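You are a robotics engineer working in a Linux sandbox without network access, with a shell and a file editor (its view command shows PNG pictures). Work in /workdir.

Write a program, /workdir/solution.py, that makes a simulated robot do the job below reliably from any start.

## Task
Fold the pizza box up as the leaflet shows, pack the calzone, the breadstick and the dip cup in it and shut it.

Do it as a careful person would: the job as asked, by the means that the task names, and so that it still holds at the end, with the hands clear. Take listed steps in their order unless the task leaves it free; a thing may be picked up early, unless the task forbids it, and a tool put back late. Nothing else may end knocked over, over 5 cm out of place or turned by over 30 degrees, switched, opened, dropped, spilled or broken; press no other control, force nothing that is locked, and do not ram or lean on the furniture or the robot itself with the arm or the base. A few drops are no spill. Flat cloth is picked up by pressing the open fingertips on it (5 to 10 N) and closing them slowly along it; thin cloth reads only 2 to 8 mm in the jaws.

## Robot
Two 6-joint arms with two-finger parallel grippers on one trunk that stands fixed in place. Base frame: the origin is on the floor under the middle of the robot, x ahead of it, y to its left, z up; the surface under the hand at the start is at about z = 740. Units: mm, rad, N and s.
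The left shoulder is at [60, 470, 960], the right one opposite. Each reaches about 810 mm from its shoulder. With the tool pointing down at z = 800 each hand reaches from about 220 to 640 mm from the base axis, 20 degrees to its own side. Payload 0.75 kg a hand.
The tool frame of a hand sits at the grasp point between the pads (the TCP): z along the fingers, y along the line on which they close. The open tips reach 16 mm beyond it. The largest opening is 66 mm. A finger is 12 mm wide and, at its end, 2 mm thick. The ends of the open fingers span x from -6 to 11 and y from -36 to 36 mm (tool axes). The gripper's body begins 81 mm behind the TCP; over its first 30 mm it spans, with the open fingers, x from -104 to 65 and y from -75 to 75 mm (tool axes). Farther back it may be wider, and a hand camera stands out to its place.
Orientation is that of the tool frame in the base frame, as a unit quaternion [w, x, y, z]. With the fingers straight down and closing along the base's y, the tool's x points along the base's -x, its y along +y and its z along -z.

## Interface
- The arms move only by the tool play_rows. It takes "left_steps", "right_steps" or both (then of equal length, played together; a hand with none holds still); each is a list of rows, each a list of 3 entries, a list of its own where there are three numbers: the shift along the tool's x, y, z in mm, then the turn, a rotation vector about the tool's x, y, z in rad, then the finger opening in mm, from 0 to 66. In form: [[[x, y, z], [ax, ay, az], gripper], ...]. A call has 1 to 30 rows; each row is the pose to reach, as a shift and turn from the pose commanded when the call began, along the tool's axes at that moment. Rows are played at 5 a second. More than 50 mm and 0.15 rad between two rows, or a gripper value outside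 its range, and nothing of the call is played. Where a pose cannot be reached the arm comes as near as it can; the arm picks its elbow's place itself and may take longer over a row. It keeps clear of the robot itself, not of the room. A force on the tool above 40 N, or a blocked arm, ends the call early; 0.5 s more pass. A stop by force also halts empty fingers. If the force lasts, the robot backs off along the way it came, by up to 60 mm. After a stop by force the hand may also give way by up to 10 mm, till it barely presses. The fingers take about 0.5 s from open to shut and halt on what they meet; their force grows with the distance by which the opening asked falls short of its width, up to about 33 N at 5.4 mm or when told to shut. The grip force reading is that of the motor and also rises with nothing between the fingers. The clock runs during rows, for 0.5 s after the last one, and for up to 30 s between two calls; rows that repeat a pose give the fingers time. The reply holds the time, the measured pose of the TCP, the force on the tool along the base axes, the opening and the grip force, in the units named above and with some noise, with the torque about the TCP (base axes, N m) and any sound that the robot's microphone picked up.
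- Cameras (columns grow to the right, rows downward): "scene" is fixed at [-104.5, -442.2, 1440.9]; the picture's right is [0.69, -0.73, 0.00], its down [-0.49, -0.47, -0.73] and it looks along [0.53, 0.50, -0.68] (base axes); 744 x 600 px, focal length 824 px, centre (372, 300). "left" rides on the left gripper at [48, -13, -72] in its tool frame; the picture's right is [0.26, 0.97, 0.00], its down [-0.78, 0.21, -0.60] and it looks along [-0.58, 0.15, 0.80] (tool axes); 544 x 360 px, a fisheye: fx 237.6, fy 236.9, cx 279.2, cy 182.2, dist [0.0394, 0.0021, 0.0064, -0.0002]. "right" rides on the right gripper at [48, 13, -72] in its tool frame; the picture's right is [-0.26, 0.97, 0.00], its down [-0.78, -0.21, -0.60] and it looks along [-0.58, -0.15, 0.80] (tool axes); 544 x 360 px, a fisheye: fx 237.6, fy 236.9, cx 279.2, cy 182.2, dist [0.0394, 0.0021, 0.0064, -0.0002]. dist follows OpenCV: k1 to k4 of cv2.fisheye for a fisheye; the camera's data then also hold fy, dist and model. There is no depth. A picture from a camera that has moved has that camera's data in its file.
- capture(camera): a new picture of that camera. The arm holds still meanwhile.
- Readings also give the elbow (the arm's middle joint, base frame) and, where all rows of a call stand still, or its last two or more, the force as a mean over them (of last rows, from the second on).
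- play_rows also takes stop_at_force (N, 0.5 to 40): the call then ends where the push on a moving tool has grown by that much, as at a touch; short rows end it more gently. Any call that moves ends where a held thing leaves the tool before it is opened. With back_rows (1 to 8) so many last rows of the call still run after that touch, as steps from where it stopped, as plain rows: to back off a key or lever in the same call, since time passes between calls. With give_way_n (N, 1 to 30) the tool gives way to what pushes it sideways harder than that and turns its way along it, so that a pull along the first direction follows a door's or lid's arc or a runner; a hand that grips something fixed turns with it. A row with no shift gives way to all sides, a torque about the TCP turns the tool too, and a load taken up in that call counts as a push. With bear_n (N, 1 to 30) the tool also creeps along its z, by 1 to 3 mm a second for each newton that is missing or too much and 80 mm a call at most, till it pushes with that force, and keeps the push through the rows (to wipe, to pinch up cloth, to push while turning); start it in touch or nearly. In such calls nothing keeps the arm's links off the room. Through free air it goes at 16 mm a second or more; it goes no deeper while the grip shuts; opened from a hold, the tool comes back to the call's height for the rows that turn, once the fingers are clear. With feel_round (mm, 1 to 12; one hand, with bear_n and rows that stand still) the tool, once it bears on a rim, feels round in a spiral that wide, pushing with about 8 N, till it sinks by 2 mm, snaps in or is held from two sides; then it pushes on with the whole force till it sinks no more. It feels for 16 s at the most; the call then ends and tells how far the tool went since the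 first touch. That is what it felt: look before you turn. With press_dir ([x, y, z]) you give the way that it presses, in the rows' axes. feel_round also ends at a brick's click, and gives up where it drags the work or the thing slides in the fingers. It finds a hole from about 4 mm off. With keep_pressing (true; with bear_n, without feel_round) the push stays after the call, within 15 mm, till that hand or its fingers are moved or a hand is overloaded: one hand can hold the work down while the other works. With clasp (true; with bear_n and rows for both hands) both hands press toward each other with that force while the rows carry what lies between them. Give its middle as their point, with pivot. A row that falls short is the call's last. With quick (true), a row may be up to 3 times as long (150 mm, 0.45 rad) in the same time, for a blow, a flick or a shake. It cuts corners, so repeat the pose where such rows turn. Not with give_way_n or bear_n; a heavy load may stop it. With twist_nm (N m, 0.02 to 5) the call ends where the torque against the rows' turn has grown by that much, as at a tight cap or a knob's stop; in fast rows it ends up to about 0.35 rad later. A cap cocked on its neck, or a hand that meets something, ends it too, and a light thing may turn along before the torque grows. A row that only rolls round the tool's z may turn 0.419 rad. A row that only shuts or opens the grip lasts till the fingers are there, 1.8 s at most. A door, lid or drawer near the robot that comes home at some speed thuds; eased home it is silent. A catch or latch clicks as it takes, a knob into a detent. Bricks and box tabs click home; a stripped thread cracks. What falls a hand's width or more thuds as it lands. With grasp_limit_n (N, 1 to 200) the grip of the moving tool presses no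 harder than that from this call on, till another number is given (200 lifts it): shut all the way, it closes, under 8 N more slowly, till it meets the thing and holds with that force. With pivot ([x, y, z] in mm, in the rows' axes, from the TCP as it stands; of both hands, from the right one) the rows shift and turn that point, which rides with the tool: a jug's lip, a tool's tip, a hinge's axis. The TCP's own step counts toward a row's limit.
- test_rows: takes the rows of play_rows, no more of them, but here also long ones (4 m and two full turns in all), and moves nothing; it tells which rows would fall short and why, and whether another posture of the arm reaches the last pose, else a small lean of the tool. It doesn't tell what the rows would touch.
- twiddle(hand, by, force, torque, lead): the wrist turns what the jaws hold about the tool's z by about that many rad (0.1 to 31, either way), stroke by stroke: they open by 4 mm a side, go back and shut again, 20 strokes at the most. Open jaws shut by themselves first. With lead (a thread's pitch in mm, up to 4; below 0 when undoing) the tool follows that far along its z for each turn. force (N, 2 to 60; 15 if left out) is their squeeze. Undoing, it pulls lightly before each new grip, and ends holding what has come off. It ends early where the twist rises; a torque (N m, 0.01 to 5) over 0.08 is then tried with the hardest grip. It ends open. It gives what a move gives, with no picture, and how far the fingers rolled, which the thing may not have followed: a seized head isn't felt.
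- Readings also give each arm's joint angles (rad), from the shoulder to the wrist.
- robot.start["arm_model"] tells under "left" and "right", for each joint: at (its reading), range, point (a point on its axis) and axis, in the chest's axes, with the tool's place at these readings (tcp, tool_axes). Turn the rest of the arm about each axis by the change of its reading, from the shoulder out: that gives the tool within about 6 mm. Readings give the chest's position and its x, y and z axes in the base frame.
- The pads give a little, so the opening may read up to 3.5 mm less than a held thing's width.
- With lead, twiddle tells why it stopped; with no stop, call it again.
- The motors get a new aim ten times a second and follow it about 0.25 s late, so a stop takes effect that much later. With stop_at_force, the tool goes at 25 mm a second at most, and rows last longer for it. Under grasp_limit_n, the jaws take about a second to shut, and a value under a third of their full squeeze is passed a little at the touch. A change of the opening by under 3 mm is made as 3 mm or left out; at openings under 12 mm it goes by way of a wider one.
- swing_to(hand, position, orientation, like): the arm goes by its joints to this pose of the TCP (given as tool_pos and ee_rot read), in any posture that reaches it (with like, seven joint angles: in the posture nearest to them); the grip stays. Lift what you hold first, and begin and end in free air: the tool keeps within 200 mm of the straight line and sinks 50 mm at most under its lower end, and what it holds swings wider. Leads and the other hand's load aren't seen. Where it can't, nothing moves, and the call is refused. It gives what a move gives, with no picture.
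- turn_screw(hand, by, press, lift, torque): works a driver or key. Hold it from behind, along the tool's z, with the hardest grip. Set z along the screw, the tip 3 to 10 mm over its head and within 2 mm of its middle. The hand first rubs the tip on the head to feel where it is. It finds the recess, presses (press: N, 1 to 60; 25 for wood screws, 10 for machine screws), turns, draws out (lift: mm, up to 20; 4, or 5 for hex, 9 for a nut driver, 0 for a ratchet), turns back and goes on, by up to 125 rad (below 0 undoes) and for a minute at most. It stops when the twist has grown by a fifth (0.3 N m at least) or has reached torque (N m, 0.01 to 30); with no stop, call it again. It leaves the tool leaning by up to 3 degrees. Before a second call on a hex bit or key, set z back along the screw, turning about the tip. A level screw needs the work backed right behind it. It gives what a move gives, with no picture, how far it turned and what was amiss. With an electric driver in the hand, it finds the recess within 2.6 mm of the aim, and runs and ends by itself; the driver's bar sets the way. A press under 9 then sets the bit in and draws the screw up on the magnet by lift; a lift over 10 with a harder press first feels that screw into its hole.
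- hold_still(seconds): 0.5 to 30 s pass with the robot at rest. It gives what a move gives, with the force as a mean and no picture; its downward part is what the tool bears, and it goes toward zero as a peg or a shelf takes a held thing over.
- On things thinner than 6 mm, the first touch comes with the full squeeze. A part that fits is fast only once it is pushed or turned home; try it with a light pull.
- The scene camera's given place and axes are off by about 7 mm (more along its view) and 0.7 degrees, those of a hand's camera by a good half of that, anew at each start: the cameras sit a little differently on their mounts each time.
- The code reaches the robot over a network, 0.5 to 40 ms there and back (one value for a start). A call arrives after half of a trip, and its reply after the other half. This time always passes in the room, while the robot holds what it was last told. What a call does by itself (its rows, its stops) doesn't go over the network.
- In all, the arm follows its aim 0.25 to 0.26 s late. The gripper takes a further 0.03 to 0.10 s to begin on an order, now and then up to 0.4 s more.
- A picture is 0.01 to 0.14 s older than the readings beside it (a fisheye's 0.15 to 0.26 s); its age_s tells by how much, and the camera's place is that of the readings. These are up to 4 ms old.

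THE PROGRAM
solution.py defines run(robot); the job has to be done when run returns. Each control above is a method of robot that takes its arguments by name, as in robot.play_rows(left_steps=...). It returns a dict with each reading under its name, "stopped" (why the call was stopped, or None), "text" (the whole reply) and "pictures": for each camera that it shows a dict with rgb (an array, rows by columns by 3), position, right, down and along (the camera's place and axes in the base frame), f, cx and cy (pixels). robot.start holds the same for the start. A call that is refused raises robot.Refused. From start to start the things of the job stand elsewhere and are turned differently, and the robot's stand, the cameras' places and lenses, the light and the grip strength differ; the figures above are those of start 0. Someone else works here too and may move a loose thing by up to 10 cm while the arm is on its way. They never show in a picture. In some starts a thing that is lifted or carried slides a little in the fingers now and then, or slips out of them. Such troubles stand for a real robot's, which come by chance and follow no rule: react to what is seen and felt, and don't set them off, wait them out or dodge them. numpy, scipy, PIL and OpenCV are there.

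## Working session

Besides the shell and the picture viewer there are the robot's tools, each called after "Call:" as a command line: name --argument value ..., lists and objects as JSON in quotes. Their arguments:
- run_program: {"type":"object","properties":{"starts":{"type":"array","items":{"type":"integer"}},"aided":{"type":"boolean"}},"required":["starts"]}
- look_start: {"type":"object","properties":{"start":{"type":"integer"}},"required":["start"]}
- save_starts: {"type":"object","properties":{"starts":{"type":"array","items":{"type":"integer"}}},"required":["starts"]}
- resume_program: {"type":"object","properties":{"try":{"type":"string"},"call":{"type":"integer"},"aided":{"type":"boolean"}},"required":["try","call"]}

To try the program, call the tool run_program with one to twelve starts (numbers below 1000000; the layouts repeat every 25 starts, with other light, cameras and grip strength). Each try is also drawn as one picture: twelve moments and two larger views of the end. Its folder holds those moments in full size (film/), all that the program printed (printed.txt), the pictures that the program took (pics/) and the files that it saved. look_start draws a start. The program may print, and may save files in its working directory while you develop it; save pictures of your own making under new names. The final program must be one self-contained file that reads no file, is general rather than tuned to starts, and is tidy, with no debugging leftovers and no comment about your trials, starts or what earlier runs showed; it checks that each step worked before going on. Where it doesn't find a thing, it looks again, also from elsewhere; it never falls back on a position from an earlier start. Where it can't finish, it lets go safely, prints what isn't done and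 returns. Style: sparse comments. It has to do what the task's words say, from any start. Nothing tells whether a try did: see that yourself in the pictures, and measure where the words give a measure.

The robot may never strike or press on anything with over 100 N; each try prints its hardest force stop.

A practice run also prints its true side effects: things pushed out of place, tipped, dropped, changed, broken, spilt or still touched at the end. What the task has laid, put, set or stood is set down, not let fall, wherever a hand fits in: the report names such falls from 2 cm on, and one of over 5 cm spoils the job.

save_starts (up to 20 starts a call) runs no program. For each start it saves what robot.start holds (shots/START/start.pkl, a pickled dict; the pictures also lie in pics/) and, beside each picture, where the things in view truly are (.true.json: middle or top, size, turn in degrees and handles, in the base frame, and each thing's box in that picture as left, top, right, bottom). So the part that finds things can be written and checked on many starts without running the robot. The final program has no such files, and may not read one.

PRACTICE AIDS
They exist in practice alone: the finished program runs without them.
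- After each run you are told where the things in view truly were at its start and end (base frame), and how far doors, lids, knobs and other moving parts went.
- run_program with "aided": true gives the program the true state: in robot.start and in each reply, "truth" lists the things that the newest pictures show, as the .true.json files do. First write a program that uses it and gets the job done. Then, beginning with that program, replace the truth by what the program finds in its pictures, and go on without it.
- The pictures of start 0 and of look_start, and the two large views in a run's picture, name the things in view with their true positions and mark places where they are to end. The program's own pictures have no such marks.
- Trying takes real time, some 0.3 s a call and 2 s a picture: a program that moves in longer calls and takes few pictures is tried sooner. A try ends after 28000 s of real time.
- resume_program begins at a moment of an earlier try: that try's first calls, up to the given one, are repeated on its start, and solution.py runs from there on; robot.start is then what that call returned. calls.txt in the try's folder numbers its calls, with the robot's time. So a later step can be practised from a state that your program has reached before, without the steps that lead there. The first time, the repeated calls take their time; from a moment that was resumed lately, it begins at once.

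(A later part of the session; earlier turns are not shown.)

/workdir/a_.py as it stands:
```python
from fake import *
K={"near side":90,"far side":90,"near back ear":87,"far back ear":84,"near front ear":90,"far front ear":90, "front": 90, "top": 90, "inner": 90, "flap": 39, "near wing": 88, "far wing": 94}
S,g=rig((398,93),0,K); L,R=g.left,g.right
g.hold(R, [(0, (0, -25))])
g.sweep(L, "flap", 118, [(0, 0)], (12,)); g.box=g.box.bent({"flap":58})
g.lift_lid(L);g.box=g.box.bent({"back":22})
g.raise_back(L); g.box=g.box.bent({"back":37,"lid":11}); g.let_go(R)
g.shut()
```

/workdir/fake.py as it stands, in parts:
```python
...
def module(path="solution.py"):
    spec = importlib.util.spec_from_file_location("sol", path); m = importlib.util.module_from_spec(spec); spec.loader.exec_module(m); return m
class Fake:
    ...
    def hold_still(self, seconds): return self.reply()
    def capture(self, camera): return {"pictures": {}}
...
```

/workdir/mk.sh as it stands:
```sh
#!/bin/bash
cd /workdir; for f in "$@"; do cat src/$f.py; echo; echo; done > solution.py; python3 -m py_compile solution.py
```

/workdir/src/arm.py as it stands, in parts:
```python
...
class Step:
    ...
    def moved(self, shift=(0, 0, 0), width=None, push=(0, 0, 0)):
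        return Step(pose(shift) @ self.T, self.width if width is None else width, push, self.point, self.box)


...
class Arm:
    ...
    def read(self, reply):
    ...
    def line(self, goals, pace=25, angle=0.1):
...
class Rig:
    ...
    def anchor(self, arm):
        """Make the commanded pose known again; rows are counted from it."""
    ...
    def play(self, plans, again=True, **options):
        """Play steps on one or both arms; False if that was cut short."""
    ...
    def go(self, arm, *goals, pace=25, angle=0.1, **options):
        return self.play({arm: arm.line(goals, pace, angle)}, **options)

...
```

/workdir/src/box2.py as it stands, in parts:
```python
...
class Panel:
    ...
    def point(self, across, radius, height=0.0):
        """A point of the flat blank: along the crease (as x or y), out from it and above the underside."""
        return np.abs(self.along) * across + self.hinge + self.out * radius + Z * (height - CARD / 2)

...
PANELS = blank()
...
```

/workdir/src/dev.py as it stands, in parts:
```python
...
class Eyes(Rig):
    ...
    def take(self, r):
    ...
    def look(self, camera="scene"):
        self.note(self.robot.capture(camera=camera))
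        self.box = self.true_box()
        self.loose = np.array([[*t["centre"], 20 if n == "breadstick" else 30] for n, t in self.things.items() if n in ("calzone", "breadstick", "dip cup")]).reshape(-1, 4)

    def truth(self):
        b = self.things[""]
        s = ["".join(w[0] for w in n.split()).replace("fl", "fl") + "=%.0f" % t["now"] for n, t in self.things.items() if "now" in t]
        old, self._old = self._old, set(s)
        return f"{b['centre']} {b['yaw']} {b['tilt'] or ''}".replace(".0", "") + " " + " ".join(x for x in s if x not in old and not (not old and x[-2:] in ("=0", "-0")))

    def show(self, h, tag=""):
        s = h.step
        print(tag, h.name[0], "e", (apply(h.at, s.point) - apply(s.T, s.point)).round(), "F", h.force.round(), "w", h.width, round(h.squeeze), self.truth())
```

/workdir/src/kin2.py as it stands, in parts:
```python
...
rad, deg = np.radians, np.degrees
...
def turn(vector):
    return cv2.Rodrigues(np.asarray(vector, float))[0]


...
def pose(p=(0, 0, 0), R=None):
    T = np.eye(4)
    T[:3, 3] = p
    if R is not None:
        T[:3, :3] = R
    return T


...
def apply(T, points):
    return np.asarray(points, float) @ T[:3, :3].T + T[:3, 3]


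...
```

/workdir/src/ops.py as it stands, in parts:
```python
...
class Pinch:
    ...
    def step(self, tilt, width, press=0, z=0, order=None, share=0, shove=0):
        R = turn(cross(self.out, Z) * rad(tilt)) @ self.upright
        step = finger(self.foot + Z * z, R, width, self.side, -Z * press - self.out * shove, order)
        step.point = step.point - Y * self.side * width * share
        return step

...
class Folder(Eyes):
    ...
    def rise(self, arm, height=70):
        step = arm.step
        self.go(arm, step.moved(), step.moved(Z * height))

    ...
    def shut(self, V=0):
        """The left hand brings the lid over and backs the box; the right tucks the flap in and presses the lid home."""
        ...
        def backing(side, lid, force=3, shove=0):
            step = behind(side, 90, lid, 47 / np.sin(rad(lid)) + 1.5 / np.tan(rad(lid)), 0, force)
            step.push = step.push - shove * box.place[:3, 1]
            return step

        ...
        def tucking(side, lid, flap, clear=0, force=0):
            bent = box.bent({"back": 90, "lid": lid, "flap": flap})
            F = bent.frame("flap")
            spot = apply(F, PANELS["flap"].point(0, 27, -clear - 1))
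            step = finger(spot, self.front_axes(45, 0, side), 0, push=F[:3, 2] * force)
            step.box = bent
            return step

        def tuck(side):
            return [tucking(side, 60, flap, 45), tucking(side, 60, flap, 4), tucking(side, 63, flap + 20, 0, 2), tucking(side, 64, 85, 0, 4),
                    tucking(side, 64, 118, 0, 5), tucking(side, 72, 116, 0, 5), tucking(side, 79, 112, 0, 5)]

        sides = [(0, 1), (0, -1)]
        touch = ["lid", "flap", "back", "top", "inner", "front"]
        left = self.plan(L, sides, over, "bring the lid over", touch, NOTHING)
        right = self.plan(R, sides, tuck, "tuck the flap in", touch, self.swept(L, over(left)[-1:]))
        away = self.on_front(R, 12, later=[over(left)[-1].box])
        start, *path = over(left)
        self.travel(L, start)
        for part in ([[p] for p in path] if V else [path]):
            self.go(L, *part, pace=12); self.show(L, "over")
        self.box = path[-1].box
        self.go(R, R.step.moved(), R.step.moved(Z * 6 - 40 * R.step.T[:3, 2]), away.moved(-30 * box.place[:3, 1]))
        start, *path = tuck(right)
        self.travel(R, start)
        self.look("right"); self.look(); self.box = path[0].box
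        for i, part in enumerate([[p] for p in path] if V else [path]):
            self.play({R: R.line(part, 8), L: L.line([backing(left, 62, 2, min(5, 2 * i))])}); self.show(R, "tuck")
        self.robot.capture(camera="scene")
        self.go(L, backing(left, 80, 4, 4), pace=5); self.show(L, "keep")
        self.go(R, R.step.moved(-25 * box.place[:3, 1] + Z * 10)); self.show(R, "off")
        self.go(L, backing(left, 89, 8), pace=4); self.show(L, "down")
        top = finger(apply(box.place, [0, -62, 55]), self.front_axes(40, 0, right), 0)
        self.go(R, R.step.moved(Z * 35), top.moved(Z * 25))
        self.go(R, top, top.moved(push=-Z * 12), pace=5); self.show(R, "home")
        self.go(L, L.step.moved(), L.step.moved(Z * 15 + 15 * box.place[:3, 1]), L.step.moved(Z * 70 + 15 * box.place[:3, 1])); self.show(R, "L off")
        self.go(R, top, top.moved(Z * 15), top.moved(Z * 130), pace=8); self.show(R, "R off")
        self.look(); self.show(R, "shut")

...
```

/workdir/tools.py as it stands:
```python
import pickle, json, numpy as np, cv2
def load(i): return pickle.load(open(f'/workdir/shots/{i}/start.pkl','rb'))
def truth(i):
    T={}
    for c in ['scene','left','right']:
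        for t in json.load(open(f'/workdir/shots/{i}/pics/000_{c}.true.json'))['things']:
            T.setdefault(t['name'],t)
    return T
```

Call:
resume_program --try "runs/063_start0" --call 335 --aided true

```text
start 0: the program ran to its end; ended at 718 s after 74 calls; force stops 0; side effects: wp box lid is still touched; picture: runs/068_start0/film.png
truly, at the start (base frame, mm): pizza box middle [416.0, 110.0, 741.0], turned 11.0 degrees; calzone middle [398.0, -261.0, 761.0], turned -55.0 degrees; pizza box inside top [416.0, 111.0, 743.0], turned 11.0 degrees; breadstick middle [474.0, -222.0, 760.0], turned -68.0 degrees; dip cup middle [545.0, -185.0, 762.0], turned -52.0 degrees; pizza box left side middle [306.0, 88.0, 741.0], turned to 0.0 degrees (shut 90.0, open 0.0); pizza box left front ear middle [329.0, -27.0, 741.0], turned to -0.0 degrees (shut 90.0, open 0.0); pizza box front wall middle [439.0, -5.0, 741.0], turned to -0.0 degrees (shut 90.0, open 0.0); pizza box wall top middle [445.0, -34.0, 741.0], turned to -0.0 degrees (shut 90.0, open 0.0); serving board middle [474.0, -222.0, 745.0], turned -62.0 degrees; pizza box left back ear middle [284.0, 202.0, 741.0], turned to 0.0 degrees (shut 90.0, open 0.0); pizza box inner wall middle [450.0, -62.0, 741.0], turned to 0.0 degrees (shut 90.0, open 0.0); pizza box back wall middle [394.0, 225.0, 741.0], turned to -0.0 degrees (shut 90.0, open 0.0); pizza box right side middle [526.0, 132.0, 741.0], turned to 0.0 degrees (shut 90.0, open 0.0); pizza box right front ear middle [549.0, 16.0, 741.0], turned to -0.0 degrees (shut 90.0, open 0.0); pizza box right back ear middle [503.0, 246.0, 741.0], turned to 0.0 degrees (shut 90.0, open 0.0)
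truly, at the end (base frame, mm): pizza box middle [403.0, 122.0, 742.0], turned -1.0 degrees; calzone middle [398.0, -261.0, 761.0], turned -55.0 degrees; pizza box inside top [403.0, 124.0, 743.0], turned -1.0 degrees; breadstick middle [474.0, -222.0, 760.0], turned -68.0 degrees; dip cup middle [545.0, -185.0, 762.0], turned -52.0 degrees; pizza box lid middle [404.0, 165.0, 853.0], turned to 57.2 degrees (shut 90.0, open 0.0); pizza box lid flap middle [402.0, 85.0, 909.0], turned to 64.4 degrees (shut 90.0, open 0.0); pizza box right lid wing middle [484.0, 147.0, 842.0], turned to 92.6 degrees (shut 90.0, open 0.0); pizza box left lid wing middle [321.0, 150.0, 842.0], turned to 89.3 degrees (shut 90.0, open 0.0); pizza box back wall middle [405.0, 220.0, 767.0], turned to 76.9 degrees (shut 90.0, open 0.0); pizza box right back ear middle [463.0, 210.0, 767.0], turned to 88.7 degrees (shut 90.0, open 0.0); pizza box left back ear middle [346.0, 212.0, 767.0], turned to 88.7 degrees (shut 90.0, open 0.0); pizza box right side middle [490.0, 121.0, 767.0], turned to 89.3 degrees (shut 90.0, open 0.0); pizza box left side middle [316.0, 124.0, 767.0], turned to 89.4 degrees (shut 90.0, open 0.0); pizza box wall top middle [401.0, 34.0, 793.0], turned to 89.7 degrees (shut 90.0, open 0.0); pizza box inner wall middle [401.0, 38.0, 767.0], turned to 89.5 degrees (shut 90.0, open 0.0)
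truly, parts that move: pizza box left side turns from 90 (shut) to 0 (open) degrees: 0 at the start, 0 to 89.5 on the way, 89.4 at the end; pizza box left front ear turns from 90 (shut) to 0 (open) degrees: -0 at the start, -0 to -0 on the way, -0 at the end; pizza box front wall turns from 90 (shut) to 0 (open) degrees: -0 at the start, -0 to 90.7 on the way, 89.4 at the end; pizza box wall top turns from 90 (shut) to 0 (open) degrees: -0 at the start, -0 to 90.3 on the way, 89.7 at the end; pizza box left back ear turns from 90 (shut) to 0 (open) degrees: 0 at the start, 0 to 90 on the way, 88.7 at the end; pizza box inner wall turns from 90 (shut) to 0 (open) degrees: 0 at the start, 0 to 89.5 on the way, 89.5 at the end; pizza box back wall turns from 90 (shut) to 0 (open) degrees: -0 at the start, -0 to 90.5 on the way, 76.9 at the end; pizza box right side turns from 90 (shut) to 0 (open) degrees: 0 at the start, 0 to 89.3 on the way, 89.3 at the end
41] -1  l=5
back l e [1. 2. 1.] F [ 3.  1. -3.] w 0.0 26 [400, 93, 741] -1  l=9
back l e [1. 2. 0.] F [ 2.  2. -6.] w 0.0 26 [400, 93, 741] -1  l=11
back l e [ 1.  1. -0.] F [ 1.  1. -6.] w 0.0 26 [400, 93, 741] -1  bw=69
back l e [ 0.  1. -0.] F [-6.  3.  1.] w 0.0 26 [400, 93, 741] -1  bw=82
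back l e [1. 1. 0.] F [-6.  5.  0.] w 0.0 26 [400, 93, 741] -1  bw=90
back l e [2. 2. 1.] F [-7.  5.  2.] w 0.0 26 [400, 93, 741] -1  l=23
back l e [3. 3. 1.] F [-7.  9.  3.] w 0.0 26 [400, 93, 741] -1  l=34 lf=58
back l e [0. 0. 0.] F [ 7. -5. -2.] w 0.0 26 [400, 93, 741] -1  bw=82 l=23
back l e [0. 0. 0.] F [10. -3. -3.] w 0.0 25 [400, 93, 741] -1  bw=68 l=19
back l e [-0. -1.  1.] F [ 0. -0.  3.] w 0.0 26 [400, 93, 741] -1  lbe=88 l=16
back l e [-0. -0.  1.] F [ 0. -1.  2.] w 0.0 26 [400, 93, 741] -1  l=12
back (90, -1) l e [-0. -1.  0.] F [ 1. -1. -6.] w 0.0 26 [400, 93, 741] -1  rbe=85 bw=38
over l e [0. 1. 0.] F [ 1.  1. -5.] w 64.0 0 [400, 94, 741] -1  bw=45 fw=90
over l e [-1. -1.  1.] F [-7.  3.  2.] w 64.0 0 [400, 94, 742] -1  bw=69 l=18
over l e [-2. -1.  1.] F [-6.  4.  3.] w 64.0 0 [400, 94, 742] -1  lbe=90 rbe=90 bw=90 l=21
over l e [-1. -2.  1.] F [-7.  4.  4.] w 64.0 0 [400, 94, 741] -1  l=35
over l e [-2. -1.  1.] F [-6.  4.  5.] w 64.0 1 [400, 94, 741] -1  l=48
over l e [-0.  2.  0.] F [-7.  6.  7.] w 64.3 1 [400, 94, 741] -1  l=59
tuck r e [-0. -0.  1.] F [-5. -6.  3.] w 0.0 26 [400, 91, 741] -1  fw=89 l=60
tuck r e [ 0. -0. -0.] F [-6. -8.  4.] w 0.0 26 [399, 89, 741] -1  l=63 lf=80
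tuck r e [-0.  0. -0.] F [-3. -8.  4.] w 0.0 26 [399, 89, 741] -1  lf=93
tuck r e [-2.  4.  3.] F [ -7. -10.   2.] w 0.0 26 [399, 88, 741] -1  l=60 lf=127
tuck r e [-5.  8.  8.] F [ 1. -2.  4.] w 0.0 26 [398, 86, 741] -1  lf=121
tuck r e [-6. 10.  8.] F [ 1. -0.  4.] w 0.0 25 [398, 85, 741] -1  lf=108
keep l e [-2. -9. 12.] F [-9.  7. 20.] w 65.9 7 [398, 83, 741] -1  l=64 lf=116
off r e [-3. -1. -5.] F [ 7.  6. -9.] w 0.0 26 [399, 82, 741] -1  bw=89 l=70 lf=76
down l e [ 1. -6. 12.] F [-5.  4. 23.] w 65.9 6 [402, 82, 742] 0  rbe=89 bw=86 l=76 lf=61
home r e [ 22. -28. -19.] F [ 3. -6.  5.] w 0.0 26 [418, 100, 741] 4  bw=87 rlw=93 fw=90 l=82 lf=72 llw=89
L off r e [ -5. -11. -22.] F [ 0. -1.  2.] w 0.0 26 [402, 116, 741] -1  bw=77 ls=89 iw=90 fw=89 l=55 lf=64
R off r e [ 0. -0.  1.] F [ 2.  1. -6.] w 0.0 25 [403, 122, 742] -1  l=57
shut r e [ 0. -0.  1.] F [ 2.  1. -6.] w 0.0 25 [403, 122, 742] -1  lbe=89
 r e [-1.  1.  4.] F [ 0.  2. -4.] w 0.0 26 [403, 122, 742] -1
```

```bash
cd /workdir && head -22 runs/068_start0/printed.txt | cut -c1-130; cat runs/068_start0/calls.txt | sed -n '336,420p' | awk '{printf "%s:%s ", $1, substr($4,1,4)}'; ls runs/068_start0/pics | tr '\n' ' '
```

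```text
hold r e [-1. -1. -1.] F [ -6. -10.  22.] w 7.0 0 [399, 93, 741] -1  
flap (0, 12) [ 0.  0. -1.] l e [-1.  1. -1.] F [-4.  5.  3.] w 0.0 0 [399, 93, 741] -1  l=1 lf=117 llw=88
end l e [-0.  0. -1.] F [ 1. -0. -6.] w 0.0 0 [399, 93, 741] -1  l=-0 lf=59 rfe=90
lid l e [-3.  1. -2.] F [ -2.   1. -10.] w 1.9 33 [399, 93, 741] -1  bw=9 l=1 llw=91
lid l e [-3.  2. -4.] F [ -2.  -0. -10.] w 1.9 33 [399, 93, 741] -1  bw=17 l=3
lid l e [-3.  2. -3.] F [-8.  5. -2.] w 1.9 33 [399, 93, 741] -1  bw=28 llw=90
lid l e [-3.  2. -3.] F [-8.  8. -1.] w 1.9 34 [399, 93, 741] -1  rbe=85 bw=40 l=2 llw=91
lid l e [-3.  3. -2.] F [-8.  9. -1.] w 1.9 33 [399, 93, 741] -1  rbe=87 bw=52 l=3
lid l e [-3.  2. -2.] F [ 4. -5. -4.] w 1.9 33 [399, 93, 741] -1  rbe=85 bw=40 l=2
lid l e [-2.  1. -1.] F [ 4. -4. -3.] w 1.9 33 [399, 93, 741] -1  rbe=84 bw=29 l=1
lid l e [-2.  1. -1.] F [ 4. -4. -4.] w 1.9 33 [399, 93, 741] -1  bw=22 l=0 llw=90
lid (25, 1) l e [-1.  1.  1.] F [-0. -0. -4.] w 21.9 0 [399, 93, 741] -1  bw=13 l=-1
back l e [-1.  4. -1.] F [ 6.  6. -6.] w 0.0 26 [399, 93, 741] -1  l=-2
back l e [ 1.  7. -0.] F [ 7.  6. -4.] w 0.0 26 [400, 93, 741] -1  l=1
back l e [1. 3. 0.] F [ 2.  1. -6.] w 0.0 26 [400, 93, 741] -1  l=5
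back l e [1. 2. 1.] F [ 3.  1. -3.] w 0.0 26 [400, 93, 741] -1  l=9
back l e [1. 2. 0.] F [ 2.  2. -6.] w 0.0 26 [400, 93, 741] -1  l=11
back l e [ 1.  1. -0.] F [ 1.  1. -6.] w 0.0 26 [400, 93, 741] -1  bw=69
back l e [ 0.  1. -0.] F [-6.  3.  1.] w 0.0 26 [400, 93, 741] -1  bw=82
back l e [1. 1. 0.] F [-6.  5.  0.] w 0.0 26 [400, 93, 741] -1  bw=90
back l e [2. 2. 1.] F [-7.  5.  2.] w 0.0 26 [400, 93, 741] -1  l=23
back l e [3. 3. 1.] F [-7.  9.  3.] w 0.0 26 [400, 93, 741] -1  l=34 lf=58
336:capt 337:swin 338:swin 339:play 340:play 341:play 342:play 343:play 344:play 345:play 346:capt 347:play 348:play 349:play 350:play 351:play 352:play 353:play 354:play 355:play 356:play 357:play 358:play 359:capt 360:play 361:play 362:play 363:play 364:play 365:play 366:play 367:play 368:play 369:play 370:play 371:play 372:play 373:play 374:play 375:play 376:play 377:capt 378:play 379:play 380:play 381:play 382:play 383:play 384:play 385:play 386:play 387:play 388:play 389:play 390:play 391:capt 392:capt 393:play 394:play 395:play 396:play 397:play 398:play 399:capt 400:play 401:play 402:play 403:play 404:play 405:play 406:play 407:capt 408:hold 409:capt 396_left.json 396_left.png 397_scene.json 397_scene.png 407_left.json 407_left.png 421_scene.json 421_scene.png 439_scene.json 439_scene.png 453_right.json 453_right.png 454_scene.json 454_scene.png 461_scene.json 461_scene.png 469_scene.json 469_scene.png 471_scene.json 471_scene.png 
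```

```bash
cd /workdir
python3 - <<'E'
s=open('src/ops.py').read()
a=s.index("        def tuck(side):"); b=s.index("        sides = [")
s=s[:a]+'''        def tuck(side):
            return [tucking(side, 61, flap, 45), tucking(side, 61, flap, 4), tucking(side, 63, 85, 0, 2),
                    tucking(side, 63, 114, 0, 3), tucking(side, 69, 114, 0, 3), tucking(side, 75, 114, 0, 3), tucking(side, 80, 112, 0, 3)]

'''+s[b:]
s=s.replace('PANELS["flap"].point(0, 27, -clear - 1)','PANELS["flap"].point(0, 22, -clear - 1)')
a=s.index("        for i, part in enumerate([[p] for p in path] if V"); b=s.index("        self.robot.capture(camera=\"scene\")")
s=s[:a]+'''        for step in path:
            self.play({R: R.line([step], 8), L: L.line([backing(left, step.box.angles["lid"] + 1, 4, 2)], 2)}); self.show(R, "tuck")
'''+s[b:]
s=s.replace('self.go(L, backing(left, 80, 4, 4), pace=5)','self.go(L, backing(left, 83, 7, 2), pace=5)').replace('self.go(L, backing(left, 89, 8), pace=4)','self.go(L, backing(left, 90, 12), pace=4)')
s=s.replace("top.moved(Z * 130), pace=8)","top.moved(Z * 30), top.moved(Z * 90 - 100 * box.place[:3, 1]), pace=8)")
open('src/ops.py','w').write(s)
E
cat > src/e32.py <<'E'
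KNOWN = {"near side":90,"far side":90,"near back ear":87,"far back ear":84,"near front ear":90,"far front ear":90, "front": 90, "top": 90, "inner": 90, "flap": 58, "near wing": 90, "far wing": 94, "back": 38, "lid": 12}
def run(robot):
    g = Folder(robot); L, R = g.left, g.right
    g.known = KNOWN
    g.look(); g.truth()
    g.anchor(R); g.anchor(L); g.rise(R, 80)
    g.shut(V=1)
    g.take(robot.hold_still(seconds=5)); g.look(); g.show(R)
E
./mk.sh kin2 arm box2 dev ops e32 && python3 a_.py
```

```text
flap (0, 12) [ 0.  0. -1.]
lid (25, 1)
back (90, -1)
```

Call:
resume_program --try "runs/068_start0" --call 377 --aided true

```text
start 0: the program ran to its end; ended at 720 s after 35 calls; force stops 0; side effects: none; picture: runs/069_start0/film.png
truly, at the start (base frame, mm): pizza box middle [416.0, 110.0, 741.0], turned 11.0 degrees; calzone middle [398.0, -261.0, 761.0], turned -55.0 degrees; pizza box inside top [416.0, 111.0, 743.0], turned 11.0 degrees; breadstick middle [474.0, -222.0, 760.0], turned -68.0 degrees; dip cup middle [545.0, -185.0, 762.0], turned -52.0 degrees; pizza box left side middle [306.0, 88.0, 741.0], turned to 0.0 degrees (shut 90.0, open 0.0); pizza box left front ear middle [329.0, -27.0, 741.0], turned to -0.0 degrees (shut 90.0, open 0.0); pizza box front wall middle [439.0, -5.0, 741.0], turned to -0.0 degrees (shut 90.0, open 0.0); pizza box wall top middle [445.0, -34.0, 741.0], turned to -0.0 degrees (shut 90.0, open 0.0); serving board middle [474.0, -222.0, 745.0], turned -62.0 degrees; pizza box left back ear middle [284.0, 202.0, 741.0], turned to 0.0 degrees (shut 90.0, open 0.0); pizza box inner wall middle [450.0, -62.0, 741.0], turned to 0.0 degrees (shut 90.0, open 0.0); pizza box back wall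 middle [394.0, 225.0, 741.0], turned to -0.0 degrees (shut 90.0, open 0.0); pizza box right side middle [526.0, 132.0, 741.0], turned to 0.0 degrees (shut 90.0, open 0.0); pizza box right front ear middle [549.0, 16.0, 741.0], turned to -0.0 degrees (shut 90.0, open 0.0); pizza box right back ear middle [503.0, 246.0, 741.0], turned to 0.0 degrees (shut 90.0, open 0.0)
truly, at the end (base frame, mm): pizza box middle [398.0, 90.0, 742.0], turned -1.0 degrees; calzone middle [398.0, -261.0, 761.0], turned -55.0 degrees; pizza box inside top [398.0, 92.0, 743.0], turned -1.0 degrees; breadstick middle [474.0, -222.0, 760.0], turned -68.0 degrees; dip cup middle [545.0, -185.0, 762.0], turned -52.0 degrees; pizza box back wall middle [399.0, 183.0, 767.0], turned to 87.7 degrees (shut 90.0, open 0.0); pizza box right back ear middle [457.0, 178.0, 767.0], turned to 89.5 degrees (shut 90.0, open 0.0); pizza box lid middle [398.0, 97.0, 789.0], turned to 94.5 degrees (shut 90.0, open 0.0); pizza box wall top middle [396.0, 2.0, 793.0], turned to 90.2 degrees (shut 90.0, open 0.0); pizza box right lid wing middle [479.0, 93.0, 769.0], turned to 92.4 degrees (shut 90.0, open 0.0); pizza box right side middle [484.0, 89.0, 767.0], turned to 89.6 degrees (shut 90.0, open 0.0); pizza box front wall middle [396.0, -1.0, 767.0], turned to 89.4 degrees (shut 90.0, open 0.0); pizza box left lid wing middle [315.0, 96.0, 769.0], turned to 88.9 degrees (shut 90.0, open 0.0); pizza box inner wall middle [396.0, 6.0, 767.0], turned to 89.0 degrees (shut 90.0, open 0.0); pizza box lid flap middle [396.0, 10.0, 765.0], turned to 85.2 degrees (shut 90.0, open 0.0); pizza box left side middle [311.0, 92.0, 767.0], turned to 89.6 degrees (shut 90.0, open 0.0)
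truly, parts that move: pizza box left side turns from 90 (shut) to 0 (open) degrees: 0 at the start, 0 to 89.6 on the way, 89.6 at the end; pizza box left front ear turns from 90 (shut) to 0 (open) degrees: -0 at the start, -0 to -0 on the way, -0 at the end; pizza box front wall turns from 90 (shut) to 0 (open) degrees: -0 at the start, -0 to 89.5 on the way, 89.4 at the end; pizza box wall top turns from 90 (shut) to 0 (open) degrees: -0 at the start, -0 to 90.3 on the way, 90.2 at the end; pizza box left back ear turns from 90 (shut) to 0 (open) degrees: 0 at the start, 0 to 90 on the way, 90 at the end; pizza box inner wall turns from 90 (shut) to 0 (open) degrees: 0 at the start, 0 to 89 on the way, 89 at the end; pizza box back wall turns from 90 (shut) to 0 (open) degrees: -0 at the start, -0 to 90.5 on the way, 87.7 at the end; pizza box right side turns from 90 (shut) to 0 (open) degrees: 0 at the start, 0 to 89.6 on the way, 89.6 at the end
over l e [1. 0. 0.] F [ 0.  1. -5.] w 64.0 0 [400, 94, 741] -1  fw=90 rbe=86 bw=45 llw=90
over l e [-1. -1.  1.] F [-7.  2.  2.] w 64.0 0 [400, 94, 742] -1  rbe=88 bw=69 l=18
over l e [-2. -2.  1.] F [-6.  5.  3.] w 64.0 0 [400, 94, 742] -1  lbe=90 rbe=90 bw=90 l=21
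over l e [-1. -2.  1.] F [-5.  4.  6.] w 64.0 0 [400, 94, 741] -1  l=35
over l e [-1. -1.  1.] F [-5.  3.  6.] w 64.0 1 [400, 94, 741] -1  l=48
over l e [-1.  2.  1.] F [-7.  6.  8.] w 64.3 1 [400, 94, 741] -1  l=59
tuck r e [-1. -0.  1.] F [-6. -6.  3.] w 0.0 25 [397, 87, 741] -1  fw=89 l=60
tuck r e [ 2. -2.  1.] F [ -6. -10.   4.] w 0.0 26 [398, 86, 741] -1  lf=82 rbe=89 bw=87 l=67
tuck r e [ 6. -5.  0.] F [ -6. -11.   4.] w 0.0 26 [400, 86, 741] 0  lf=105 bw=85 l=69
tuck r e [ 4. -1.  3.] F [ 2. -3.  4.] w 0.0 26 [400, 86, 742] 0  lf=114 l=72
tuck r e [3. 0. 3.] F [ 2. -2.  4.] w 0.0 25 [400, 87, 742] -1  lf=117 bw=86 l=77 rlw=93 llw=89
tuck r e [2. 1. 3.] F [ 1. -3.  3.] w 0.0 26 [399, 88, 741] -1  lf=118 l=81
keep l e [-1. -3.  2.] F [-3.  3. 12.] w 65.1 4 [399, 88, 741] -1  lf=117 l=82
off r e [ 1. -0.  1.] F [ 8.  6. -6.] w 0.0 26 [398, 89, 741] -1  lf=91 bw=87 l=87 rlw=92
down l e [-3. -1. -4.] F [ 1. -1. 12.] w 64.8 2 [398, 90, 741] -1  lf=85 rs=90 rbe=90 bw=88 l=94
home r e [-3. -2. -8.] F [ 1.  2. 11.] w 0.0 26 [398, 90, 741] -1  
L off r e [-3. -2. -8.] F [-1.  0. 10.] w 0.0 25 [398, 90, 741] -1  
R off r e [-0. -1. -0.] F [ 7.  5. -4.] w 0.0 26 [398, 90, 742] -1  
shut r e [-0. -1. -0.] F [ 7.  5. -4.] w 0.0 26 [398, 90, 742] -1  
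 r e [-2. -1.  1.] F [ 4.  3. -2.] w 0.0 26 [398, 90, 742] -1
```

```bash
cd /workdir
python3 - <<'E'
from PIL import Image
import glob
fs=sorted(glob.glob('runs/069_start0/pics/*scene.png'))[-3:]
W=Image.new('RGB',(520*3,440))
for j,f in enumerate(fs):
    W.paste(Image.open(f).convert('RGB').crop((200,110,530,389)).resize((520,440),Image.LANCZOS),(j*520,0))
W.point(lambda v:int(255*(v/255)**0.75)).save('v/a.png')
E
```

```text
(no output)
```

View /workdir/v/a.png

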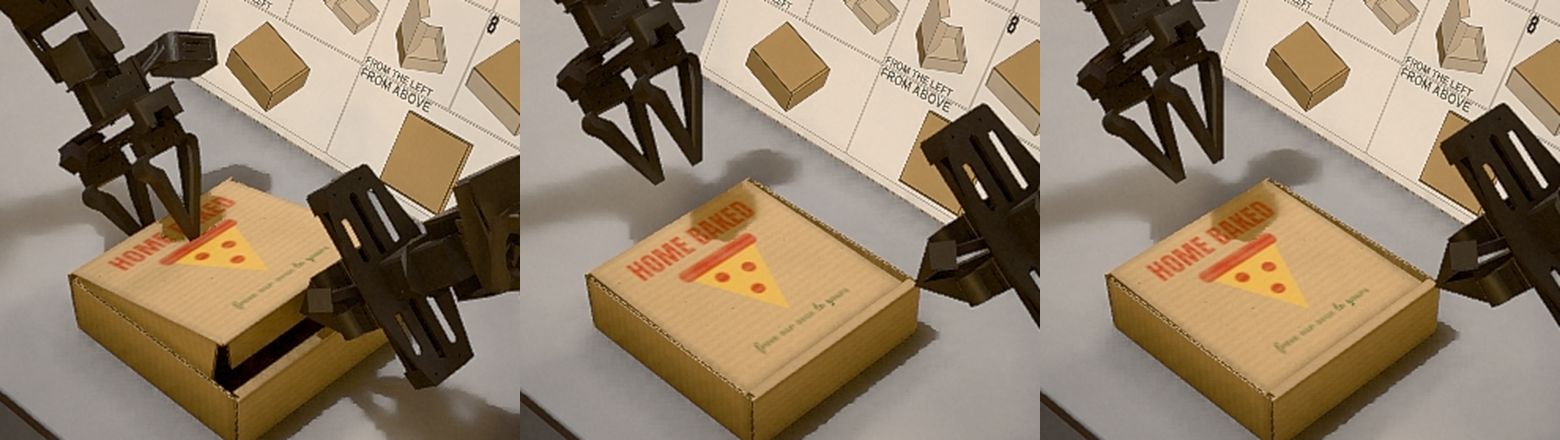

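```bash
cd /workdir && cat > a_.py <<'E'
from tools import *
import numpy as np, cv2
img=np.full((5*250,5*300,3),255,np.uint8)
def rect(c,yaw,s):
    a=np.radians(yaw); R=np.array([[np.cos(a),-np.sin(a)],[np.sin(a),np.cos(a)]])
    return np.array(c[:2])+(np.array([[-1,-1],[1,-1],[1,1],[-1,1]])*np.array(s[:2])/2)@R.T
import fake
S=fake.module()
for i in range(25):
    T=truth(i); o=np.array([(i%5)*300,(i//5)*250])
    P=lambda p:(o+np.column_stack([(650-p[:,1])*0.25,(950-p[:,0])*0.25+20])).astype(np.int32)
    if i==0: print({k:{a:b for a,b in v.items() if a!='box'} for k,v in T.items() if 'pizza' not in k})
    row=[]
    for n,t in T.items():
        if n.startswith('pizza box '): continue
        if n=='pizza box':
            pl=S.pose([*t['centre'][:2],740],S.turn(S.Z*S.rad(t['yaw'])))
            for p in S.PANELS.values(): cv2.polylines(img,[P(S.apply(pl,np.c_[p.outline,np.zeros(len(p.outline))]))],True,(0,120,200))
        elif 'size' in t and 'yaw' in t:
            c=t.get('centre',t.get('top')); cv2.polylines(img,[P(rect(c,t['yaw'],t['size']))],True,(0,0,0) if 'board' in n else (200,0,0))
    b=T.get('serving board'); 
    if b:
        r=rect(b['centre'],b['yaw'],b['size'])
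        print(i,'box',T['pizza box']['centre'][:2],T['pizza box']['yaw'],'board',b['centre'][:2],b['yaw'],'maxy',r[:,1].max().round(),'at x',r[r[:,1].argmax(),0].round(),'food',[(n[0],*map(int,T[n]['centre'][:2]),int(T[n]['yaw'])) for n in('calzone','breadstick','dip cup') if n in T])
    cv2.putText(img,str(i),tuple(o+[5,20]),0,0.5,(0,0,0))
    cv2.circle(img,tuple(P(np.array([[60,-470.]]))[0]),int(590*.25),(0,200,0))
    cv2.polylines(img,[P(rect((385,100),0,(173,183)))],True,(0,0,255))
cv2.imwrite('v/a.png',img)
E
python3 a_.py | sed 's/\.0//g'
```

```text
{'calzone': {'name': 'calzone', 'centre': [398, -261, 761], 'size': [86, 48, 21], 'yaw': -55, 'tilt': 0, 'foot_top_z': [750, 771]}, 'breadstick': {'name': 'breadstick', 'centre': [474, -222, 760], 'size': [103, 28, 20], 'yaw': -68, 'tilt': 0, 'foot_top_z': [750, 770]}, 'dip cup': {'name': 'dip cup', 'centre': [545, -185, 762], 'size': [54, 54, 25], 'yaw': -52, 'tilt': 0, 'foot_top_z': [750, 775]}, 'serving board': {'name': 'serving board', 'centre': [474, -222, 745], 'size': [125, 280, 10], 'yaw': -62, 'tilt': 0, 'foot_top_z': [740, 750]}}
0 box [416, 110] 11 board [474, -222] -62 maxy -101 at x 568 food [('c', 398, -261, -55), ('b', 474, -222, -68), ('d', 545, -185, -52)]
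1 box [447, 127] 39 board [456, -206] -78 maxy -116 at x 580 food [('c', 373, -224, -71), ('b', 456, -206, -84), ('d', 534, -190, -68)]
2 box [382, 43] -19 board [453, -251] -95 maxy -177 at x 319 food [('c', 368, -244, -88), ('b', 453, -251, -101), ('d', 533, -258, -85)]
3 box [492, 129] -5 board [441, -181] -94 maxy -109 at x 306 food [('c', 356, -176, -87), ('b', 441, -181, -100), ('d', 521, -187, -84)]
5 box [321, 192] 21 board [530, -153] 76 maxy -58 at x 409 food [('c', 613, -174, 83), ('b', 530, -153, 70), ('d', 453, -133, 86)]
6 box [439, 220] -2 board [485, -133] -107 maxy -32 at x 369 food [('c', 403, -109, -100), ('b', 485, -133, -113), ('d', 561, -157, -97)]
7 box [483, 43] 2 board [360, -276] 97 maxy -197 at x 491 food [('c', 444, -265, 104), ('b', 360, -276, 91), ('d', 280, -285, 107)]
8 box [338, 118] 2 board [388, -168] -95 maxy -94 at x 254 food [('c', 303, -161, -88), ('b', 388, -168, -101), ('d', 468, -175, -85)]
9 box [389, 76] 35 board [395, -241] -96 maxy -164 at x 262 food [('c', 311, -232, -89), ('b', 395, -241, -102), ('d', 475, -250, -86)]
11 box [381, 62] 21 board [522, -260] -85 maxy -186 at x 656 food [('c', 437, -268, -78), ('b', 522, -260, -91), ('d', 602, -252, -75)]
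12 box [405, 228] 7 board [446, -133] 88 maxy -66 at x 308 food [('c', 531, -136, 95), ('b', 446, -133, 82), ('d', 366, -131, 98)]
13 box [397, 9] 4 board [416, -290] -90 maxy -228 at x 276 food [('c', 331, -291, -83), ('b', 416, -290, -96), ('d', 496, -290, -80)]
14 box [453, 112] -16 board [628, -264] -95 maxy -190 at x 494 food [('c', 544, -256, -88), ('b', 628, -264, -101), ('d', 708, -271, -85)]
15 box [442, 237] 43 board [471, -133] -110 maxy -26 at x 361 food [('c', 391, -105, -103), ('b', 471, -133, -116), ('d', 546, -160, -100)]
16 box [424, 203] 37 board [453, -92] 105 maxy 5 at x 572 food [('c', 535, -70, 112), ('b', 453, -92, 99), ('d', 375, -112, 115)]
17 box [393, 79] 10 board [486, -245] -92 maxy -178 at x 348 food [('c', 401, -242, -85), ('b', 486, -245, -98), ('d', 566, -248, -82)]
18 box [390, 94] -2 board [485, -264] 88 maxy -197 at x 347 food [('c', 569, -267, 95), ('b', 485, -264, 82), ('d', 405, -262, 98)]
19 box [398, 120] 6 board [471, -201] -49 maxy -62 at x 536 food [('c', 407, -257, -42), ('b', 471, -201, -55), ('d', 531, -148, -39)]
20 box [389, 149] -12 board [466, -176] 60 maxy -52 at x 376 food [('c', 540, -218, 67), ('b', 466, -176, 54), ('d', 396, -137, 70)]
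21 box [436, 244] -33 board [486, -83] 94 maxy -11 at x 621 food [('c', 571, -77, 101), ('b', 486, -83, 88), ('d', 407, -88, 104)]
22 box [489, 179] 12 board [616, -189] -84 maxy -112 at x 749 food [('c', 532, -199, -77), ('b', 616, -189, -90), ('d', 695, -181, -74)]
23 box [321, 176] -7 board [389, -129] -93 maxy -59 at x 252 food [('c', 304, -124, -86), ('b', 389, -129, -99), ('d', 469, -134, -83)]
24 box [491, 118] -9 board [502, -180] -84 maxy -103 at x 635 food [('c', 417, -189, -77), ('b', 502, -180, -90), ('d', 581, -172, -74)]
```

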